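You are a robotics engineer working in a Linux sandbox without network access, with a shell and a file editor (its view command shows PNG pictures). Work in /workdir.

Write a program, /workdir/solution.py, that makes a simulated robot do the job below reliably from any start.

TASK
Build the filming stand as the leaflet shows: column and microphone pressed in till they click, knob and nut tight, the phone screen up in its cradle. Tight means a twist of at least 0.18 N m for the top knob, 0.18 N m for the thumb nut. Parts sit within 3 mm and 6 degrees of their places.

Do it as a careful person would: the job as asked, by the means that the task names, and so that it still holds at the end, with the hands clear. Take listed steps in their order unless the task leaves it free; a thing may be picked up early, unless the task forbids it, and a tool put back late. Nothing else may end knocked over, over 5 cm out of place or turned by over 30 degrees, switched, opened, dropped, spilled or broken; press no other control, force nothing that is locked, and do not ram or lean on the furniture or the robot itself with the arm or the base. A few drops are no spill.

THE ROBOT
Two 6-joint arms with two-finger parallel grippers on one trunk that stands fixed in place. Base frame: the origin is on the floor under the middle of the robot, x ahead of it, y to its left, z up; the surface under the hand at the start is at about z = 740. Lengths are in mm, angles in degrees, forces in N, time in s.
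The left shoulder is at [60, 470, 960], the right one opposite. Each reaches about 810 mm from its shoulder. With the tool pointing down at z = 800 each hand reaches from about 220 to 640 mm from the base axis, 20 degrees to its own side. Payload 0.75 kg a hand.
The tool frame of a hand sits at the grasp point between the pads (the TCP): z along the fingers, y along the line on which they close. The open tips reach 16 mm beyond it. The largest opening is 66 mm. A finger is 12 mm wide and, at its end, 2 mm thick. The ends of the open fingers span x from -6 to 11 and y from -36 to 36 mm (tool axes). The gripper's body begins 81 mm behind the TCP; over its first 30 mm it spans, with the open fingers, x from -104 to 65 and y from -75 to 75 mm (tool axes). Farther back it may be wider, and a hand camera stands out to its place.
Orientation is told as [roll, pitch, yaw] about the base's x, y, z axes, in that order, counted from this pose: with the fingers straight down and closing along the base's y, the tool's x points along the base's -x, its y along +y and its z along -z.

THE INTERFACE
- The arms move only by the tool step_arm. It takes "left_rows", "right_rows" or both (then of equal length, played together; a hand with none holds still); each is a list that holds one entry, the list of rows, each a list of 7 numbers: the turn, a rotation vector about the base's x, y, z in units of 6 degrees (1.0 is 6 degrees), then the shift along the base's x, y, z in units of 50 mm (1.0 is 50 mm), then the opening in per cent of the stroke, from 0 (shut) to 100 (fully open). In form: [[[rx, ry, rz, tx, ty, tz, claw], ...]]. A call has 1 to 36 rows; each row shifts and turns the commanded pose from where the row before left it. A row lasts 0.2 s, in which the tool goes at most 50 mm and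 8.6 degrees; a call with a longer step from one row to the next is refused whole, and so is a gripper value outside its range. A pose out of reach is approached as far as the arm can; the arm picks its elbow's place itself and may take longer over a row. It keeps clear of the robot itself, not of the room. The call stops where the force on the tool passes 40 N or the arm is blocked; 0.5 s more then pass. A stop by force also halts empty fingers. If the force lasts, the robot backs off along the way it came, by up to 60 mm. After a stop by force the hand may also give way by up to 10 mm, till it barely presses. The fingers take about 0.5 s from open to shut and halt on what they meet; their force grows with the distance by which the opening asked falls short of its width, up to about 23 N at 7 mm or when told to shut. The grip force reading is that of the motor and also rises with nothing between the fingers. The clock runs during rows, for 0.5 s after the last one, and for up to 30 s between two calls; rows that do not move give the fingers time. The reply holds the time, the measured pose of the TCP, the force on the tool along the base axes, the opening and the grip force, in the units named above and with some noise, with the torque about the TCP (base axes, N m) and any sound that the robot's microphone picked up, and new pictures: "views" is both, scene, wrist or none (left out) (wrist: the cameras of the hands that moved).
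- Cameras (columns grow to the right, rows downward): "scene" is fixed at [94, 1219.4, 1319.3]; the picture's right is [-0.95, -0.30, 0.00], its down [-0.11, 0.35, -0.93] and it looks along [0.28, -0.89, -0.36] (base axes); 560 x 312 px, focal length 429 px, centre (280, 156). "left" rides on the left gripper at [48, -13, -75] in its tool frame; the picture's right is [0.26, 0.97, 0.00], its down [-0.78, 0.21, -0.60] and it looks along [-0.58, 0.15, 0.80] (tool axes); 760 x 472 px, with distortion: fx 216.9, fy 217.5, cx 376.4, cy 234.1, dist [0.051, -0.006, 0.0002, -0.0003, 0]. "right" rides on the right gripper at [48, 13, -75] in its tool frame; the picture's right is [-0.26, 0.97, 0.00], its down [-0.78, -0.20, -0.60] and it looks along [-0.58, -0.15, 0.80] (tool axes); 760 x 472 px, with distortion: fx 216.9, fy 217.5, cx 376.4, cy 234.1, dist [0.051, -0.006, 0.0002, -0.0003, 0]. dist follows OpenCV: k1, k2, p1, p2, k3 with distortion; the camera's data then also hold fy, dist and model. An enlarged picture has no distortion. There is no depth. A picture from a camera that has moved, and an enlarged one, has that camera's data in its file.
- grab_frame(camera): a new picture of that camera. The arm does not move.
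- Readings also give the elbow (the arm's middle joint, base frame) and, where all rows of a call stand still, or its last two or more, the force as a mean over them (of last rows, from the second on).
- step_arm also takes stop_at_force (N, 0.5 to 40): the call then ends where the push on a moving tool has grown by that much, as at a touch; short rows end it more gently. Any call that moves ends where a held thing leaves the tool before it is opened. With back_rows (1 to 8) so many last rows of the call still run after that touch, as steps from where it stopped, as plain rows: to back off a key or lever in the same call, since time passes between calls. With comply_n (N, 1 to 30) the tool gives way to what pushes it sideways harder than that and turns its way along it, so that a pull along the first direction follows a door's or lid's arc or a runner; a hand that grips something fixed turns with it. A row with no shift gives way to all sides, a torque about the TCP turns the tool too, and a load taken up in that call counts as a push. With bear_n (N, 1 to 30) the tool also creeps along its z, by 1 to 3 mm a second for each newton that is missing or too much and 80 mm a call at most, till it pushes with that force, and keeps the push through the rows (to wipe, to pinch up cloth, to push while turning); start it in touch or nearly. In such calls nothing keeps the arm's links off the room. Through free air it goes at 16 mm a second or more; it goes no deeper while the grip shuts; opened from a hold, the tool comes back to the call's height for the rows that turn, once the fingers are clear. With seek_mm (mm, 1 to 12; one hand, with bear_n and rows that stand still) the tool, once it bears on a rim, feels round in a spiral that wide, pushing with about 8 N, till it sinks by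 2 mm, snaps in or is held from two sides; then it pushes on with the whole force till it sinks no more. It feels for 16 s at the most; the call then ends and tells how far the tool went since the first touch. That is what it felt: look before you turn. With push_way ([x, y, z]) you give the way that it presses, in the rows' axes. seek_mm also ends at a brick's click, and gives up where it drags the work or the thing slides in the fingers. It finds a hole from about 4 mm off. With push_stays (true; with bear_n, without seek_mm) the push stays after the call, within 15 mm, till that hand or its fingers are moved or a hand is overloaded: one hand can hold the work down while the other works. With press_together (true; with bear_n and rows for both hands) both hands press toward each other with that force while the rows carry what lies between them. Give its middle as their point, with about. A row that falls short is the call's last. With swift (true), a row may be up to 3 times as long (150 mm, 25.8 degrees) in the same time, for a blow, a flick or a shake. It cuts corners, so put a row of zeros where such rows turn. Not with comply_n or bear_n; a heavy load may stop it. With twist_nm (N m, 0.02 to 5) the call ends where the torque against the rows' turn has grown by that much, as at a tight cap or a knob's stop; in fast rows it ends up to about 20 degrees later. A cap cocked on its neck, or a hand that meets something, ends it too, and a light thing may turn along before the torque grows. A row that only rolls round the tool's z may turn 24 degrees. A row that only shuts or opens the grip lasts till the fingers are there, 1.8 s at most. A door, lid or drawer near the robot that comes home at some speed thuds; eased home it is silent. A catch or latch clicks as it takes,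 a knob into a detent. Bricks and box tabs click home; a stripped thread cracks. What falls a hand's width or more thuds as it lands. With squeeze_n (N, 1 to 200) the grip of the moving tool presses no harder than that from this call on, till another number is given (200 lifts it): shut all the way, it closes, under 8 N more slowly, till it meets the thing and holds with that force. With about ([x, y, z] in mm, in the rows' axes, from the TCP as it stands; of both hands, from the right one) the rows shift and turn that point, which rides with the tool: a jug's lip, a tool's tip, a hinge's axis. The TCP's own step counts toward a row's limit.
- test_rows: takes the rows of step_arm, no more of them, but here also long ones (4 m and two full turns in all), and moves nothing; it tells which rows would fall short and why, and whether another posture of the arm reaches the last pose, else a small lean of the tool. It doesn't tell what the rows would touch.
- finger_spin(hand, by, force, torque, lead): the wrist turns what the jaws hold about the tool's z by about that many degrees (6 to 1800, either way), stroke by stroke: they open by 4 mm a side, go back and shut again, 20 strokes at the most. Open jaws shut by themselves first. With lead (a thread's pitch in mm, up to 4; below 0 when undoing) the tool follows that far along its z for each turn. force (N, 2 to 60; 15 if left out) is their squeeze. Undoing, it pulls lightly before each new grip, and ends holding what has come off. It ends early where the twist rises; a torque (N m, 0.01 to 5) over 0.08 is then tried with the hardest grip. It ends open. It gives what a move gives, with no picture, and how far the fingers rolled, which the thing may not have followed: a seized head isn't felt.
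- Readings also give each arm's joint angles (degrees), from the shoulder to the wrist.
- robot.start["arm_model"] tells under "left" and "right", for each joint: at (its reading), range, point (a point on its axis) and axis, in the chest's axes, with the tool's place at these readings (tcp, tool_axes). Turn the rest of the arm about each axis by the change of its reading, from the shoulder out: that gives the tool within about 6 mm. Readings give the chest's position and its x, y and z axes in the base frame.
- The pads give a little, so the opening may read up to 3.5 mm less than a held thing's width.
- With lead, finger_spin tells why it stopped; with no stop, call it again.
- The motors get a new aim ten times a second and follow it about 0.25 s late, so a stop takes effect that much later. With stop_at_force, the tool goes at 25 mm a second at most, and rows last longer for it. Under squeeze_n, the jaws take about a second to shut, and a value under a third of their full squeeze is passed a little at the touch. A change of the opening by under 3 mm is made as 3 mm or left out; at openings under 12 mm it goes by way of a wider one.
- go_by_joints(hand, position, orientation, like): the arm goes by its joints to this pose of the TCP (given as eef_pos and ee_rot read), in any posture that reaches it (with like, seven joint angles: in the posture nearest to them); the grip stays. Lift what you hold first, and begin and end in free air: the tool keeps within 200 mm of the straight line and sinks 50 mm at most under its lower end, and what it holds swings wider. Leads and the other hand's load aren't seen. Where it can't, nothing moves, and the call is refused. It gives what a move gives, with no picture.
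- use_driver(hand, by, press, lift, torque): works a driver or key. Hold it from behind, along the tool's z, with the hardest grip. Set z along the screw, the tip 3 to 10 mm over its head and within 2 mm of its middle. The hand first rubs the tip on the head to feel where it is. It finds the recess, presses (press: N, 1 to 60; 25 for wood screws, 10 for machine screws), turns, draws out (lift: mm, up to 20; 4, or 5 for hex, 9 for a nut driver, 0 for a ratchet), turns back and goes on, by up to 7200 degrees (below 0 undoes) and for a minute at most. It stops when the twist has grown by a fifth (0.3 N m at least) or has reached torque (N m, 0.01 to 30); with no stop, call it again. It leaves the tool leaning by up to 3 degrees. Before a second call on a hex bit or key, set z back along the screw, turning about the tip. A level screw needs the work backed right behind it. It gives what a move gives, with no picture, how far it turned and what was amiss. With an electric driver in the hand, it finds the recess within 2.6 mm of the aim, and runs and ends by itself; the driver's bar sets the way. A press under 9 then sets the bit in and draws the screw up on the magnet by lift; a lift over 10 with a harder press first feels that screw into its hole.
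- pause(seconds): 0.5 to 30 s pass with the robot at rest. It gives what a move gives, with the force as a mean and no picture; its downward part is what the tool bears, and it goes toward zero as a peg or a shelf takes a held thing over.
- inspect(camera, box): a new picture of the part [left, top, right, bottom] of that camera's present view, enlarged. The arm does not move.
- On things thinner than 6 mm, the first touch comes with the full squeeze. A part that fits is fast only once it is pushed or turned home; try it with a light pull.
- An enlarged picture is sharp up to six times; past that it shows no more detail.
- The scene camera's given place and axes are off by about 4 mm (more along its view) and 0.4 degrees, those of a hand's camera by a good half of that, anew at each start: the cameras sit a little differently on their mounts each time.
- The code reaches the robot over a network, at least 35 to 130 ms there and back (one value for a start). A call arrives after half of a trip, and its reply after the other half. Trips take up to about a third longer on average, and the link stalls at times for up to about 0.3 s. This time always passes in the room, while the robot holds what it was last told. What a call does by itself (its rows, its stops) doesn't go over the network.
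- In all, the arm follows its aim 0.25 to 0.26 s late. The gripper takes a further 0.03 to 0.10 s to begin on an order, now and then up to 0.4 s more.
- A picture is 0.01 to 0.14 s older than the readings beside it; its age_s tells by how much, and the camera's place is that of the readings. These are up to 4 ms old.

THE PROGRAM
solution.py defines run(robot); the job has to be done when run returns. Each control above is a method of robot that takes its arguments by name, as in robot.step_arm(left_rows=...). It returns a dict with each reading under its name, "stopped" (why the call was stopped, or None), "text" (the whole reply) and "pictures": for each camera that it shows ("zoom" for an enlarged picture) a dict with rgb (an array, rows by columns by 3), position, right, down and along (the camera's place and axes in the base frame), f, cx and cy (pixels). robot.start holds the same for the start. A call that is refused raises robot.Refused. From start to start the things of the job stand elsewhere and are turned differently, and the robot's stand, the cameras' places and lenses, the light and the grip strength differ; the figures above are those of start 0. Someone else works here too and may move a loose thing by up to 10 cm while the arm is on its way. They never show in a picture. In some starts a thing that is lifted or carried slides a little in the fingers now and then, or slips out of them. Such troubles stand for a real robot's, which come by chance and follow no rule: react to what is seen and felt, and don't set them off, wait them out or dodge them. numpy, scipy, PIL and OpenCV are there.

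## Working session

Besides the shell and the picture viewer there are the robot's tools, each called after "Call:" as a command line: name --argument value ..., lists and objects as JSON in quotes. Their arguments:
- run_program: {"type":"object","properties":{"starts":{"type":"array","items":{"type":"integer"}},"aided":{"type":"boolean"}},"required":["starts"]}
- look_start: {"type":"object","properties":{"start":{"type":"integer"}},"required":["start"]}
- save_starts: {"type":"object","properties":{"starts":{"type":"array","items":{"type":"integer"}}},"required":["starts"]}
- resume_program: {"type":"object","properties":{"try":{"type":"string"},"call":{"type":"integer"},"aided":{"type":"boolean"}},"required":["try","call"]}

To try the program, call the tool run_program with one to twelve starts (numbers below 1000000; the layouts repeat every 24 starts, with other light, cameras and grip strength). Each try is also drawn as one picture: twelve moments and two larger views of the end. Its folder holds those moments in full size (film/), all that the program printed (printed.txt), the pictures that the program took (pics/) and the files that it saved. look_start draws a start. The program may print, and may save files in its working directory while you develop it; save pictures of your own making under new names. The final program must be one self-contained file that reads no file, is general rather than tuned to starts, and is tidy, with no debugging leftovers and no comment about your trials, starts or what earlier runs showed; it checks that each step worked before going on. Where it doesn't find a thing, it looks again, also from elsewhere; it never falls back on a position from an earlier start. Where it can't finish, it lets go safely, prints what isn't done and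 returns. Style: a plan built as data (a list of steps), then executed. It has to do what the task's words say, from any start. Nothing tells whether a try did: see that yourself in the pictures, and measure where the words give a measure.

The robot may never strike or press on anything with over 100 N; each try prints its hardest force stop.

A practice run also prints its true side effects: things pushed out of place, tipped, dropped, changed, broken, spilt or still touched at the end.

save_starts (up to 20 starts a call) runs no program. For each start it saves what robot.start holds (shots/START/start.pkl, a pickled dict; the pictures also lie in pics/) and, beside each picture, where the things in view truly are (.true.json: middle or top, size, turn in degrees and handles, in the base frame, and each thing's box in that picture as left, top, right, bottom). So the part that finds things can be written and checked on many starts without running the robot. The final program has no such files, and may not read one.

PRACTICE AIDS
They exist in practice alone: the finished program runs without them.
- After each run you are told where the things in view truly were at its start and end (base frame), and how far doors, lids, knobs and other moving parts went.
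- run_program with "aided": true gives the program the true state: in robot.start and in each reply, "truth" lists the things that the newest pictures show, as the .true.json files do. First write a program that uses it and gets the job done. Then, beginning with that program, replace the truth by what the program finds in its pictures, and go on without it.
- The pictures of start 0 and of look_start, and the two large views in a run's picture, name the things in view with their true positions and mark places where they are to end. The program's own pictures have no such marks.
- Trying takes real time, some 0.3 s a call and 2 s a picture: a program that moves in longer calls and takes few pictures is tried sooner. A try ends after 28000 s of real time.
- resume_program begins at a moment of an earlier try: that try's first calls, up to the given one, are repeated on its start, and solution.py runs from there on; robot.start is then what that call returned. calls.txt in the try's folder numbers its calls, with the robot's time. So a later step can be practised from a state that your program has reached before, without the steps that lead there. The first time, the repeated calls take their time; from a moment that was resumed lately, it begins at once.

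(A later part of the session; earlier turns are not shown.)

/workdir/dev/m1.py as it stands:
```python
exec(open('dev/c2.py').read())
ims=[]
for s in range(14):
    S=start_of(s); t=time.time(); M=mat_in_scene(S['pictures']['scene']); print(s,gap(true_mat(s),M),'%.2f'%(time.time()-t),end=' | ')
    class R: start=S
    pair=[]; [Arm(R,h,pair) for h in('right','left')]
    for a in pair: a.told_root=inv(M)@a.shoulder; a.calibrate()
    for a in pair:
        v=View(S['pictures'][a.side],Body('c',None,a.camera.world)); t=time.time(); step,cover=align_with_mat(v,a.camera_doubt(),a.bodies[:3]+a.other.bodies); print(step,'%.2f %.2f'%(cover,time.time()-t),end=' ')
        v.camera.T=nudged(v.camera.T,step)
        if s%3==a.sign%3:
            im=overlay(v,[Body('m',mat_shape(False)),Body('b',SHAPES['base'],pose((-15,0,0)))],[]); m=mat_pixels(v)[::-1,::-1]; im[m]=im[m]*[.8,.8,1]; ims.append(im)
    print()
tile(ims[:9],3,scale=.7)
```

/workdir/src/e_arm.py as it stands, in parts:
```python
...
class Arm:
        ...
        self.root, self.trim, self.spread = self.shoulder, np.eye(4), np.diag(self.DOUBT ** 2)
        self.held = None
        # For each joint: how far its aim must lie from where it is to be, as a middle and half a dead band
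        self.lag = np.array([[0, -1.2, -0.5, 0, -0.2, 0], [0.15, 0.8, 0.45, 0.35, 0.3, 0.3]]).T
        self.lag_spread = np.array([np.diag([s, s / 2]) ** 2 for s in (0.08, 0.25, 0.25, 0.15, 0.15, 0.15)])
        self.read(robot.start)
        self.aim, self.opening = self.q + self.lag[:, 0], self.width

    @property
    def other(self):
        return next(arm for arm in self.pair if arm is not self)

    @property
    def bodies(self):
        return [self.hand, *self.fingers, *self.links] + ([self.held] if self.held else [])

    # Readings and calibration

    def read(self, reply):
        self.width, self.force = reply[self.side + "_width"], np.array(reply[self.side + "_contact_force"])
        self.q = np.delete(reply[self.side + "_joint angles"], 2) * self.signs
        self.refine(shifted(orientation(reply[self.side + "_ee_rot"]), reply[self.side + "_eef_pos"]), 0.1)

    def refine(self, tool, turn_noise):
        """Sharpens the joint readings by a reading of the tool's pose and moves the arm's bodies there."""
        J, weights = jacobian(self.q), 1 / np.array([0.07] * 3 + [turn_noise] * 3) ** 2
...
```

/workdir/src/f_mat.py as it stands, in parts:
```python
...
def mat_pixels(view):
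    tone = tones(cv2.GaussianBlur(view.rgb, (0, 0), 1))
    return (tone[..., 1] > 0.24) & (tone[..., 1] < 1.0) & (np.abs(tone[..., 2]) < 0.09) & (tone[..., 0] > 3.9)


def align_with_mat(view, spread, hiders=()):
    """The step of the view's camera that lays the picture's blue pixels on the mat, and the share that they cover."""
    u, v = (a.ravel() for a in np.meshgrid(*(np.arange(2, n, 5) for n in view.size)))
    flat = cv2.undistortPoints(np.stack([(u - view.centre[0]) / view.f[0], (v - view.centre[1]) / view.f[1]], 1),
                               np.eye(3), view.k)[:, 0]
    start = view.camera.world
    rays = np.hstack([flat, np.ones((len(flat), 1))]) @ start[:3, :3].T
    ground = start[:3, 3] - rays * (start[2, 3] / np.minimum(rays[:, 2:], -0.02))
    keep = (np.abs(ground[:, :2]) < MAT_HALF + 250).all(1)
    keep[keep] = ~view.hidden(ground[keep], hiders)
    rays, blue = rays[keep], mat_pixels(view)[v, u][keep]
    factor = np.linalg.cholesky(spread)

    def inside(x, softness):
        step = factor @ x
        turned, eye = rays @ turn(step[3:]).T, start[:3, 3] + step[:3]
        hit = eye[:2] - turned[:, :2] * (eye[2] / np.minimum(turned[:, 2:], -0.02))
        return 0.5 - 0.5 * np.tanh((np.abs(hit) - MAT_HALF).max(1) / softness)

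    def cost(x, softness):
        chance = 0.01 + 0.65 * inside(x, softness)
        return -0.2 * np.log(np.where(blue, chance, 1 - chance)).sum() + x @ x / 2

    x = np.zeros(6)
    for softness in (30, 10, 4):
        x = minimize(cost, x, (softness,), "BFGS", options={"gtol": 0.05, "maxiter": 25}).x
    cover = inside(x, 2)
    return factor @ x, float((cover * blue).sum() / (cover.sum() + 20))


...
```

View /workdir/dev/sheet.png

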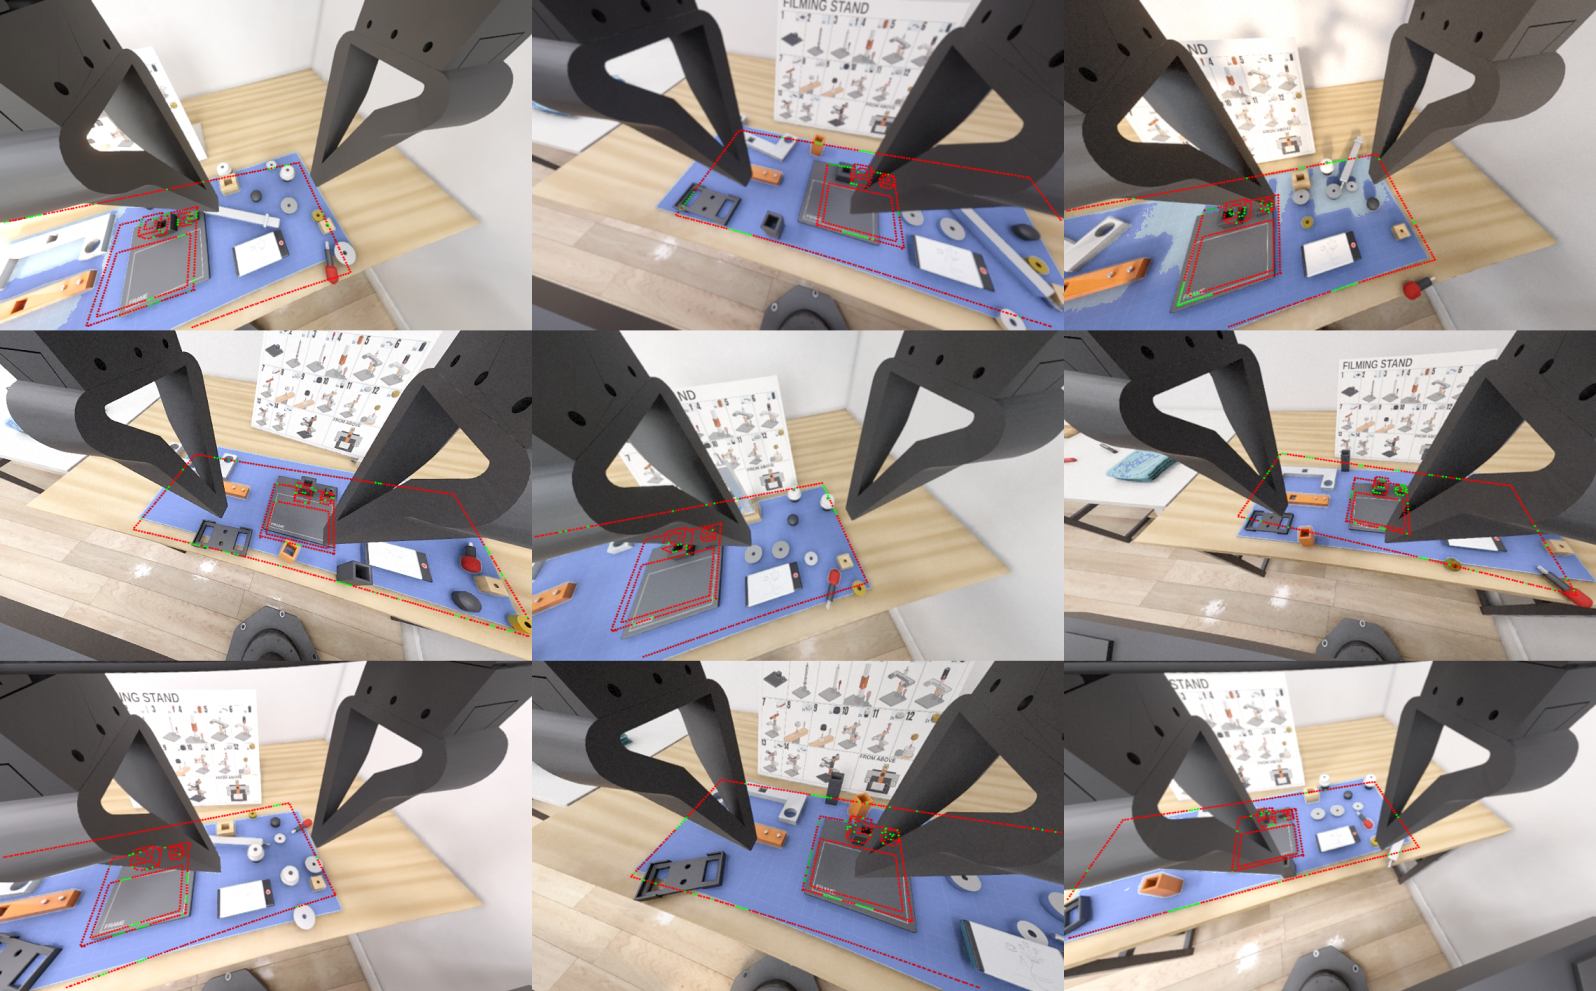

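```bash
cd /workdir && python3 - <<'EOF'
s=open('src/f_mat.py').read()
s=s.replace("""    return (tone[..., 1] > 0.24) & (tone[..., 1] < 1.0) & (np.abs(tone[..., 2]) < 0.09) & (tone[..., 0] > 3.9)""",
"""    least = np.interp(view.rgb[..., 2], (225, 250), (0.24, 0.05))
    return (tone[..., 1] > least) & (tone[..., 1] < 1.0) & (np.abs(tone[..., 2]) < 0.09) & (tone[..., 0] > 3.9)""")
s=s.replace("keep = (np.abs(ground[:, :2]) < MAT_HALF + 250).all(1)","keep = (np.abs(ground[:, :2]) < MAT_HALF + 250).all(1) & (view.rgb[v, u].min(1) < 235)")
open('src/f_mat.py','w').write(s)
s=open('src/e_arm.py').read()
s=s.replace('''    # Readings and calibration
''','''    @property
    def blinders(self):
        """The robot's bodies that may hide something from this arm's camera."""
        return self.fingers + ([self.held] if self.held else []) + self.other.bodies

    # Readings and calibration
''')
open('src/e_arm.py','w').write(s)
EOF
sed -i 's/a.bodies\[:3\]+a.other.bodies/a.blinders/; s/\],\[\]); m=/],a.blinders); m=/' dev/m1.py; python3 dev/m1.py
```

```text
0 [  2.15 -36.14   0.     0.     0.    -0.48] 0.05 | [ -8.35 -12.59   3.43   0.9    0.87  -6.65] 0.67 0.12 [ -2.61 -29.39   6.13  -1.19  -0.28   3.83] 0.63 0.13 
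1 [-2.77 -2.69  0.    0.    0.   -0.01] 0.05 | [-17.16  -0.03   9.27   4.57  -0.05  -4.41] 0.57 0.12 [-23.82 -26.81  -2.67   1.23  -2.     2.91] 0.60 0.15 
2 [ 13.7  -30.53   0.     0.     0.     0.51] 0.04 | [ -1.45 -33.51   0.48  -0.74   0.08   3.01] 0.60 0.11 [  8.01 -31.63   0.99  -2.17   0.91   1.15] 0.63 0.13 
3 [ 2.95 -7.94  0.    0.    0.    0.02] 0.05 | [ -0.73 -37.85  10.67   5.92   0.5   -3.78] 0.64 0.10 [-11.27  -8.6    7.     0.66  -1.65   1.98] 0.61 0.14 
4 [  5.08 -11.58   0.     0.     0.    -1.06] 0.05 | [-28.    10.03  12.28  -1.62  -4.22  -1.44] 0.50 0.13 [ -2.27 -16.91   6.38  -1.58  -0.69  -0.97] 0.68 0.13 
5 [5.23 3.42 0.   0.   0.   0.79] 0.05 | [-4.75 10.46  3.2  -0.36 -1.55 -0.99] 0.54 0.09 [ 0.52  8.45  6.13 -1.77  3.36  1.44] 0.64 0.12 
6 [ 11.07 -13.46   0.     0.     0.    -0.11] 0.05 | [ -1.44 -32.37   9.2   -1.16  -4.16   2.81] 0.60 0.13 [-59.55 -20.39  17.63  -0.7   -5.7    5.78] 0.44 0.32 
7 [  5.18 -19.99   0.     0.     0.    -1.02] 0.04 | [ -0.06 -33.76  12.61   5.8   -1.1   -1.15] 0.68 0.30 [ -4.78 -14.67   1.29   2.21  -3.46  -2.12] 0.75 0.14 
8 [15.99  1.35  0.    0.    0.    1.2 ] 0.04 | [12.04  3.88  0.85  0.57 -0.46  1.1 ] 0.65 0.09 [ 1.51 14.6  -5.75  2.96 -2.43 -5.43] 0.64 0.36 
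9 [ 1.77 -4.92  0.    0.    0.   -0.09] 0.06 | [ -2.4  -11.03  13.72   2.42  -0.28  -2.7 ] 0.64 0.14 [-186.37   17.57   23.09    3.14   -8.51    7.53] 0.44 0.48 
10 [10.94 -4.86  0.    0.    0.    0.89] 0.06 | [-0.16 -0.75  5.42 -0.14 -2.28  4.19] 0.61 0.11 [10.63  9.92  8.06 -1.34  1.12  4.88] 0.67 0.26 
11 [ 5.45  5.27  0.    0.    0.   -0.25] 0.06 | [-0.91  3.96  3.16 -1.48 -1.17 -1.39] 0.53 0.26 [ -2.23 -19.11  -0.98   0.98  -1.48   3.43] 0.63 0.13 
12 [  3.21 -28.34   0.     0.     0.    -0.45] 0.05 | [ -8.75 -17.91   0.63   0.86   0.66  -1.82] 0.72 0.08 [ -4.18 -25.28   7.46  -2.44   0.68  -0.97] 0.68 0.13 
13 [  0.25 -16.69   0.     0.     0.     0.04] 0.04 | [-11.33  -8.79   7.93   1.63   0.65  -1.8 ] 0.72 0.11 [-6.33 -9.23 -0.78  1.13 -0.71  0.03] 0.61 0.11 
```

View /workdir/dev/sheet.png

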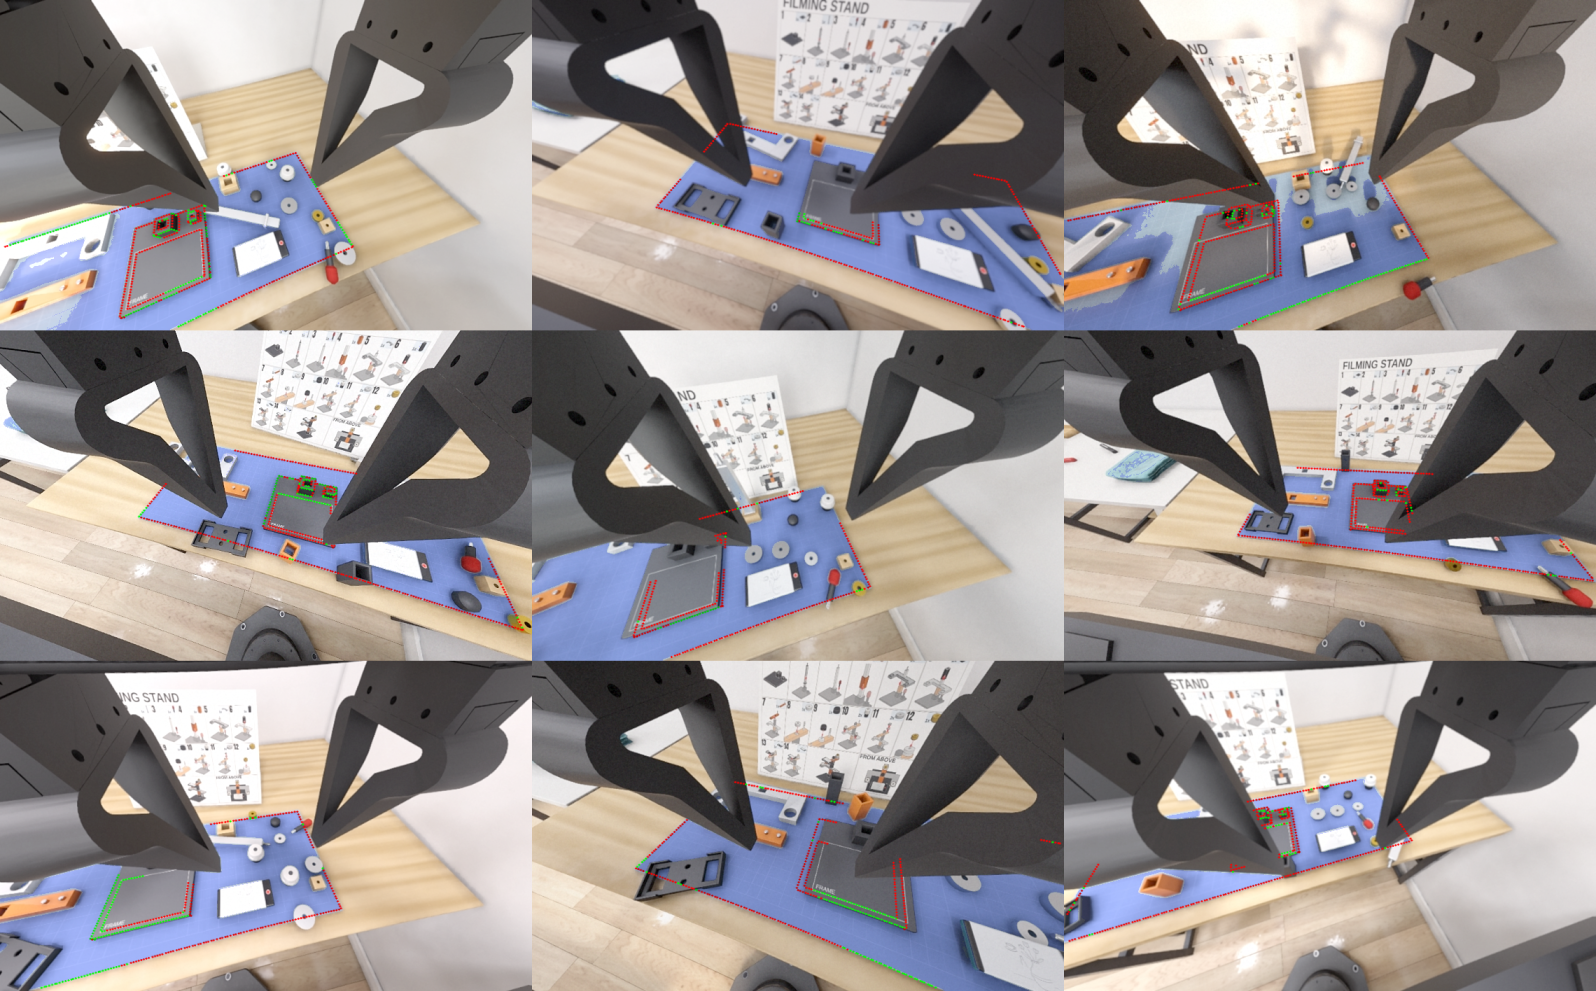

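```bash
cd /workdir; ls; ls src dev; wc -l src/*; cat src/a_geom.py src/b_parts.py
```

```text
dev
old
pics
runs
shots
solution.py
src
start0
dev:
a3.py
ba1.pkl
ba1.py
ba2.pkl
ba2.py
c2.py
common.py
e1.py
e2.py
e3.py
err1.py
err2.py
g1.py
g2.py
g3.py
kp.py
leaf.py
leaf_a.png
leaf_b.png
leaf_b2.png
lf.py
lib0.py
lib1.py
m1.py
o2.py
ortho.py
plat.py
pshapes.py
scenes.png
sheet.png
sheet.py
snaps.py
tab.py
x1.py
x2.py
x3.py

src:
a_geom.py
b_parts.py
c_vision.py
d_kin.py
e_arm.py
f_mat.py
  253 src/a_geom.py
  139 src/b_parts.py
  189 src/c_vision.py
   57 src/d_kin.py
  220 src/e_arm.py
   58 src/f_mat.py
  916 total
from functools import cache, cached_property

import cv2
import numpy as np
from scipy.optimize import minimize
from scipy.spatial import ConvexHull, cKDTree
from scipy.spatial.transform import Rotation

# ---------------------------------------------------------------------------
# Poses: 4x4 matrices, millimetres and degrees
# ---------------------------------------------------------------------------
X, Y, Z = np.eye(3)
DOWN = np.diag([-1.0, 1.0, -1.0, 1.0])


def unit(v):
    return np.asarray(v, float) / (np.linalg.norm(v, axis=-1, keepdims=True) + 1e-12)


def norm(v):
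    return float(np.linalg.norm(v))


def turn(vector):
    """Rotation matrix of a rotation vector in degrees."""
    return cv2.Rodrigues(np.radians(np.asarray(vector, float)))[0]


def turn_of(T):
    return np.degrees(Rotation.from_matrix(T[..., :3, :3]).as_rotvec())


def pose(p=(0, 0, 0), R=None):
    T = np.eye(4)
    T[:3, 3] = p
    if R is not None:
        T[:3, :3] = R[:3, :3]
    return T


def spin(axis, angles):
    """Poses turned about axis 0, 1 or 2 by one angle or by each of many."""
    i, j = (axis + 1) % 3, (axis + 2) % 3
    T = np.zeros(np.shape(angles) + (4, 4))
    T[..., axis, axis] = T[..., 3, 3] = 1
    T[..., i, i] = T[..., j, j] = np.cos(np.radians(angles))
    T[..., j, i] = np.sin(np.radians(angles))
    T[..., i, j] = -T[..., j, i]
    return T


def inv(T):
    result = T.copy()
    result[..., :3, :3] = np.swapaxes(T[..., :3, :3], -1, -2)
    result[..., :3, 3] = -(T[..., :3, :3] * T[..., :3, 3:]).sum(-2)
    return result


def apply(T, points):
    """One point or many, carried by one pose or by each of many."""
    points = np.asarray(points, float)
    place = T[..., :3, 3] if points.ndim == 1 else T[..., None, :3, 3]
    return points @ np.swapaxes(T[..., :3, :3], -1, -2) + place


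def shifted(T, by):
    result = T + np.zeros(np.shape(by)[:-1] + (4, 4))
    result[..., :3, 3] += by
    return result


def nudged(T, step):
    """T shifted by step[:3] and turned about its own origin by step[3:] (outer axes)."""
    return pose(T[:3, 3] + step[:3], turn(step[3:]) @ T[:3, :3])


def gap(A, B):
    """The step that nudges A into B."""
    return np.concatenate([B[..., :3, 3] - A[..., :3, 3], turn_of(B @ inv(A))], -1)


def between(A, B, count):
    """So many poses on the straight way from A to B, B included."""
    step = gap(A, B)
    return np.array([nudged(A, step * (i + 1) / count) for i in range(count)])


def yaw_of(T):
    return float(np.degrees(np.arctan2(T[1, 0] - T[0, 1], T[0, 0] + T[1, 1])))


def tilt_of(T):
    return float(np.degrees(np.arccos(np.clip(T[2, 2], -1, 1))))


def wrap(angle, period=360.0):
    return (angle + period / 2) % period - period / 2


def aimed(azimuth, tilt):
    """The tool leaning from straight down toward an azimuth, its camera underneath."""
    return spin(2, azimuth) @ spin(1, -np.asarray(tilt, float)) @ DOWN


# ---------------------------------------------------------------------------
# Shapes: convex solids (for hiding and collision) and the edges a camera sees
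# ---------------------------------------------------------------------------
STEP, LINE = 0, 1


def rect(x0, x1, y0, y1, z):
    return [(x0, y0, z), (x1, y0, z), (x1, y1, z), (x0, y1, z)]


def square(width, z, x=0.0, y=0.0):
    return rect(x - width / 2, x + width / 2, y - width / 2, y + width / 2, z)


def circle(radius, z, x=0.0, y=0.0, n=24):
    a = np.arange(n) * 2 * np.pi / n
    return np.stack([x + radius * np.cos(a), y + radius * np.sin(a), np.full(n, float(z))], 1)


class Shape:
    def __init__(self, spacing=1.0, halo=-0.35):
        self.spacing, self.halo = spacing, halo
        self.corners, self.limbs = [], []
        self.points, self.tangents, self.kinds = np.zeros((0, 3)), np.zeros((0, 3)), np.zeros(0, int)

    def count(self, length):
        return max(2, int(length / self.spacing))

    def _edges(self, points, tangents, kind):
        self.points = np.vstack([self.points, points])
        self.tangents = np.vstack([self.tangents, np.broadcast_to(tangents, points.shape)])
        self.kinds = np.append(self.kinds, np.full(len(points), kind))

    def line(self, a, b, kind=STEP):
        a, b = np.array(a, float), np.array(b, float)
        length = norm(b - a)
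        margin = min(0.25, 1.2 / length)
        self._edges(a + np.linspace(margin, 1 - margin, self.count(length))[:, None] * (b - a), unit(b - a), kind)
        return self

    def loop(self, corners, kind=STEP):
        for a, b in zip(corners, list(corners[1:]) + [corners[0]]):
            self.line(a, b, kind)
        return self

    def ring(self, radius, z, x=0.0, y=0.0):
        rim = circle(1, 0, n=max(20, self.count(6.3 * radius)))
        self._edges(rim * radius + (x, y, z), np.cross(Z, rim), STEP)
        return self

    def solid(self, corners):
        self.corners.append(np.array(corners, float))
        return self

    def prism(self, bottom, top, foot=True):
        self.solid(list(bottom) + list(top)).loop(top)
        for a, b in zip(bottom, top):
            self.line(a, b)
        return self.loop(bottom) if foot else self

    def box(self, x0, x1, y0, y1, z0, z1, foot=True):
        return self.prism(rect(x0, x1, y0, y1, z0), rect(x0, x1, y0, y1, z1), foot)

    def post(self, width, z0, z1, x=0.0, y=0.0, foot=True):
        return self.prism(square(width, z0, x, y), square(width, z1, x, y), foot)

    def lathe(self, profile, rings=(), x=0.0, y=0.0):
        """A convex turned body; profile holds (radius, z), rings the entries that are sharp edges."""
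        self.solid(np.vstack([circle(r, z, x, y, 12) for r, z in profile]))
        self.limbs += [(x, y, *a, *b) for a, b in zip(profile, profile[1:]) if abs(b[1] - a[1]) > 0.3]
        for i in rings:
            self.ring(*profile[i], x, y)
        return self

    def rod(self, radius, z0, z1, x=0.0, y=0.0, rings=(0, 1)):
        return self.lathe([(radius, z0), (radius, z1)], rings, x, y)

    @cached_property
    def planes(self):
        """For each solid: its faces (n, d with n.x + d < 0 inside), its middle and its radius."""
        result = []
        for corners in self.corners:
            faces = np.unique(np.round(ConvexHull(corners).equations, 4), axis=0)
            middle = (corners.min(0) + corners.max(0)) / 2
            result.append((faces, middle, np.linalg.norm(corners - middle, axis=1).max()))
        return result

    @cached_property
    def hull(self):
        corners = np.vstack(self.corners)
        return corners[ConvexHull(corners).vertices]

    @cache
    def skin(self, spacing):
        """Points all over the surface, about so far apart, the corners among them."""
        points = [self.hull]
        for corners in self.corners:
            for a, b, c in corners[ConvexHull(corners).simplices]:
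                n = int(2 * max(norm(a - b), norm(b - c), norm(c - a)) / spacing) + 1
                points.append([(i * a + j * b + (n - i - j) * c) / n for i in range(n + 1) for j in range(n + 1 - i)])
        points, kept = np.vstack(points), []
        tree, covered = cKDTree(points), np.zeros(len(points), bool)
        for i in range(len(points)):
            if not covered[i] or (i < len(self.hull) < 20):
                kept.append(i)
                covered[tree.query_ball_point(points[i], 0.8 * spacing)] = True
        return points[kept]

    def outline(self, eye):
        """Edge points, tangents and kinds for an eye at this place in the shape's own frame."""
        points, tangents, kinds = [self.points], [self.tangents], [self.kinds]
        for x, y, r0, z0, r1, z1 in self.limbs:
            slope = (r1 - r0) / (z1 - z0)
            cosine = (r0 + slope * (eye[2] - z0)) / (np.hypot(eye[0] - x, eye[1] - y) + 1e-9)
            if abs(cosine) >= 1:
                continue
            share = np.linspace(0.12, 0.88, self.count(1.5 * np.hypot(r1 - r0, z1 - z0)))[:, None]
            for side in (-1, 1):
                a = np.arctan2(eye[1] - y, eye[0] - x) + side * np.arccos(cosine)
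                p0, p1 = (np.array([x + r * np.cos(a), y + r * np.sin(a), z]) for r, z in ((r0, z0), (r1, z1)))
                points.append(p0 + share * (p1 - p0))
                tangents.append(np.tile(unit(p1 - p0), (len(share), 1)))
                kinds.append(np.full(len(share), STEP))
        return np.vstack(points), np.vstack(tangents), np.concatenate(kinds)

    def hides(self, points, eye, grow):
        """Which of the points (own frame) lie behind or in a solid that is grown by so much."""
        hidden = np.zeros(len(points), bool)
        ray = eye - points
        square_length = (ray ** 2).sum(1)
        for faces, middle, radius in self.planes:
            along = np.clip(((middle - points) * ray).sum(1) / square_length, 0, 1)
            miss = ((points + along[:, None] * ray - middle) ** 2).sum(1)
            near = np.flatnonzero((miss < (radius + max(grow, 0)) ** 2) & ~hidden)
            if len(near):
                height = points[near] @ faces[:, :3].T + faces[:, 3] - grow
                rate = ray[near] @ faces[:, :3].T + 1e-9
                cross = -height / rate
                enter = np.where(rate < 0, cross, 0).max(1)
                leave = np.where(rate > 0, cross, 1).min(1)
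                hidden[near] = np.maximum(enter, 0) < np.minimum(leave, 1)
        return hidden

    def distance(self, points):
        """About how far each point (own frame) lies outside the solids."""
        result = np.full(len(points), np.inf)
        for faces, _, _ in self.planes:
            result = np.minimum(result, (points @ faces[:, :3].T + faces[:, 3]).max(1))
        return result
# ---------------------------------------------------------------------------
# The things of the job. The world frame lies in the middle of the mat's top, x away from the robot.
# A part's frame is upright and unturned when the part is built in; its origin is under its (main) hole.
# ---------------------------------------------------------------------------
MAT_HALF = np.array([150.0, 400.0])
MAT_HEIGHT, TABLE_LEVEL = 746.0, -6.0
COLUMN_AT, MIC_AT = np.array([55.1, 0.0]), np.array([55.1, -61.9])
LAMP_HOLE, BOOM_STUD, CRADLE_AT = np.array([-53.7, 95.8]), 55.2, -89.8


def mat_shape(grid):
    shape = Shape(2.0).loop(rect(-149.8, 149.8, -399.8, 399.8, 0))
    for x in range(-130, 131, 20) if grid else ():
        shape.line((x, -380, 0), (x, 380, 0), LINE)
    for y in range(-380, 381, 20) if grid else ():
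        shape.line((-130, y, 0), (130, y, 0), LINE)
    return shape


def base_shape():
    return (Shape().post(169, 0, 11.7, foot=False).loop(rect(-76.1, 22.1, -72.9, 72.9, 11.8), LINE)
            .post(39.4, 11.7, 41.6, *COLUMN_AT).loop(square(20.3, 41.6, *COLUMN_AT))
            .post(23.5, 11.7, 29.6, *MIC_AT).ring(3.1, 29.6, *MIC_AT))


def column_shape():
    return (Shape().post(20.1, 0, 27.6).post(29.5, 27.6, 33.4).post(20.1, 33.4, 193.2, foot=False)
            .prism(square(20.1, 193.2), square(16, 195.4), foot=False)
            .lathe([(3.86, 195.4), (3.86, 216.6), (3.0, 217.7)], [2]))


def mic_shape():
    return (Shape().rod(2.9, 0, 13.8, rings=[0]).rod(6.85, 13.8, 43.6, rings=[0])
            .lathe([(7.2, 43.6), (11.3, 47.9), (11.3, 65.5), (8.2, 70.6), (2.5, 73.8)], [0]))


def spacer_shape(height):
    return Shape().post(29.6, 0, height - 0.4).loop(square(20.6, height - 0.4))


def yoke_shape():
    shape = Shape().solid(rect(-17, 17, -76, 76, 0) + rect(-17, 17, -76, 76, 15.6)).loop(square(20.2, 15.6))
    corners = [(17, -116.9), (17, 116.9), (-74.9, 116.9), (-74.9, 75.1), (-17, 75.1), (-17, -75.1), (-74.9, -75.1),
               (-74.9, -116.9)]
    for z in (0.1, 15.6):
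        shape.loop([(x, y, z) for x, y in corners])
    for x, y in corners:
        shape.line((x, y, 0), (x, y, 15.6))
    for side in (-1, 1):
        arm = (-74.9, 17, side * 75.1, side * 116.9)
        shape.solid(rect(*arm, 0) + rect(*arm, 15.6)).ring(14.8, 15.6, LAMP_HOLE[0], side * LAMP_HOLE[1])
    return shape


def boom_shape():
    shape = Shape().box(-114.6, 75, -15.8, 15.8, 0.1, 15.6).loop(square(20.2, 15.6))
    shape.lathe([(3.86, 15.6), (3.86, 55), (3.0, 56)], [0, 2], BOOM_STUD)
    for x in (CRADLE_AT - 14, CRADLE_AT + 14):
        shape.rod(3.8, 15.6, 21.5, x, rings=[0])
    return shape


def disc_shape(radius, height, hole):
    return Shape().rod(radius, 0, height).ring(hole, height)


def knob_shape():
    return Shape().lathe([(15.7, 0.3), (15.7, 17.1), (12.6, 21.0), (7, 23.1), (1, 23.8)], [0, 1])


def nut_shape():
    return Shape().rod(8.7, 0, 3.6, rings=[0]).rod(12.75, 3.6, 15.9).ring(4.1, 15.9)


def lamp_shape():
    return (Shape().rod(14.5, 0, 23.7, rings=[0]).rod(20, 23.7, 28.9)
            .lathe([(17, 28.9), (17, 43.6), (14.8, 45.9)]).ring(4.9, 46.2))


def cradle_shape():
    shape = Shape().solid(rect(-28.7, 28.7, -60, 60, 0) + rect(-28.7, 28.7, -60, 60, 7.8))
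    wall = [(-31.5, 31), (-31.5, 62.4), (31.5, 62.4), (31.5, 31), (28.8, 31), (28.8, 59.8), (-28.8, 59.8), (-28.8, 31)]
    for side in (-1, 1):
        for z in (0.1, 7.8):
            shape.line((side * 28.7, -31, z), (side * 28.7, 31, z))
        shape.ring(4.2, 7.8, side * 14).loop(rect(-20, 20, side * 31, side * 52.5, 7.8))
        shape.loop([(x, side * y, 14.7) for x, y in wall])
        for x, y in wall[:4]:
            shape.line((x, side * y, 0), (x, side * y, 14.7))
        for (x0, y0), (x1, y1) in zip(wall[:3], wall[1:4]):
            shape.line((x0, side * y0, 0.1), (x1, side * y1, 0.1))
        for x0, x1, y0 in ((-31.5, -28.8, 31), (28.8, 31.5, 31), (-31.5, 31.5, 59.8)):
            shape.solid(rect(x0, x1, side * y0, side * 62.4, 0) + rect(x0, x1, side * y0, side * 62.4, 14.7))
    return shape


def phone_shape():
    shape = Shape().box(-27.6, 27.6, -58.5, 58.5, 0.6, 8.4).ring(4.2, 8.7, 0, -49.5)
    return shape.line((-26, -40.2, 8.7), (26, -40.2, 8.7)).line((-26, 52.7, 8.7), (26, 52.7, 8.7))


def slab(x0, x1, y0, y1, z0, z1, **options):
    return Shape(**options).solid(rect(x0, x1, y0, y1, z0) + rect(x0, x1, y0, y1, z1))


SHAPES = {
    "base": base_shape(), "column": column_shape(), "microphone": mic_shape(),
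    "short spacer": spacer_shape(55), "long spacer": spacer_shape(75), "yoke": yoke_shape(), "boom": boom_shape(),
    "washer": disc_shape(15, 9, 4.25), "weight": disc_shape(21, 11.9, 4.1), "knob": knob_shape(), "nut": nut_shape(),
    "lamp": lamp_shape(), "cradle": cradle_shape(), "phone": phone_shape(),
    "column rest": Shape().post(44, 0, 32).loop(square(21.4, 32)),
    "microphone rest": Shape().post(26, 0, 20).ring(3.5, 20),
}


# The gripper in its tool frame. A finger's frame lies on its gripping face; side is +1 or -1 along y.
def finger_shape(side):
    tip = [(-1.3, 0, 15.8), (8.5, 0, 15.8), (-1.3, 2.5, 15.8), (8.5, 2.5, 15.8)]
    knee = [(-19, 4.5, -38), (18.5, 4.5, -38), (-19, 16, -38), (18.5, 22, -38)]
    heel = [(-25, 6, -54), (26, 6, -48), (26, 24, -48), (26, 6, -56), (26, 24, -56), (-22, 20, -54)]
    root = [(x, y, -79) for x in (-21, 21) for y in (7, 27)]
    shape = Shape(halo=1.8)
    for corners in (tip + knee, knee + heel + root):
        shape.solid([(x, side * y, z) for x, y, z in corners])
    return shape


def palm_shape(side):
    shape = Shape(halo=2.0)
    for x0, x1, y0, y1, z0, z1 in ((-22, 22, -75, 75, -104, -79), (20, 34, -35, 35, -104, -79),
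                                   (-39, 22, -23, 23, -215, -104), (-66, -38, -15, 15, -136, -104)):
        shape.solid(rect(x0, x1, y0, y1, z0) + rect(x0, x1, y0, y1, z1))
    shape.solid([(x, y, z) for x, z in ((-108, -116), (-99, -88), (-58, -108), (-69, -139)) for y in (-23, 23)])
    return shape.solid([(x, side * y, z) for x, z in ((44, -84), (54, -70), (67, -80), (58, -94), (34, -92))
                        for y in (4, 26)])


FOREARM_SHAPE = slab(-30, 320, -28, 28, -26, 26, halo=2.0)
UPPER_ARM_SHAPE = slab(-25, 85, -35, 35, 0, 330, halo=2.0)
```

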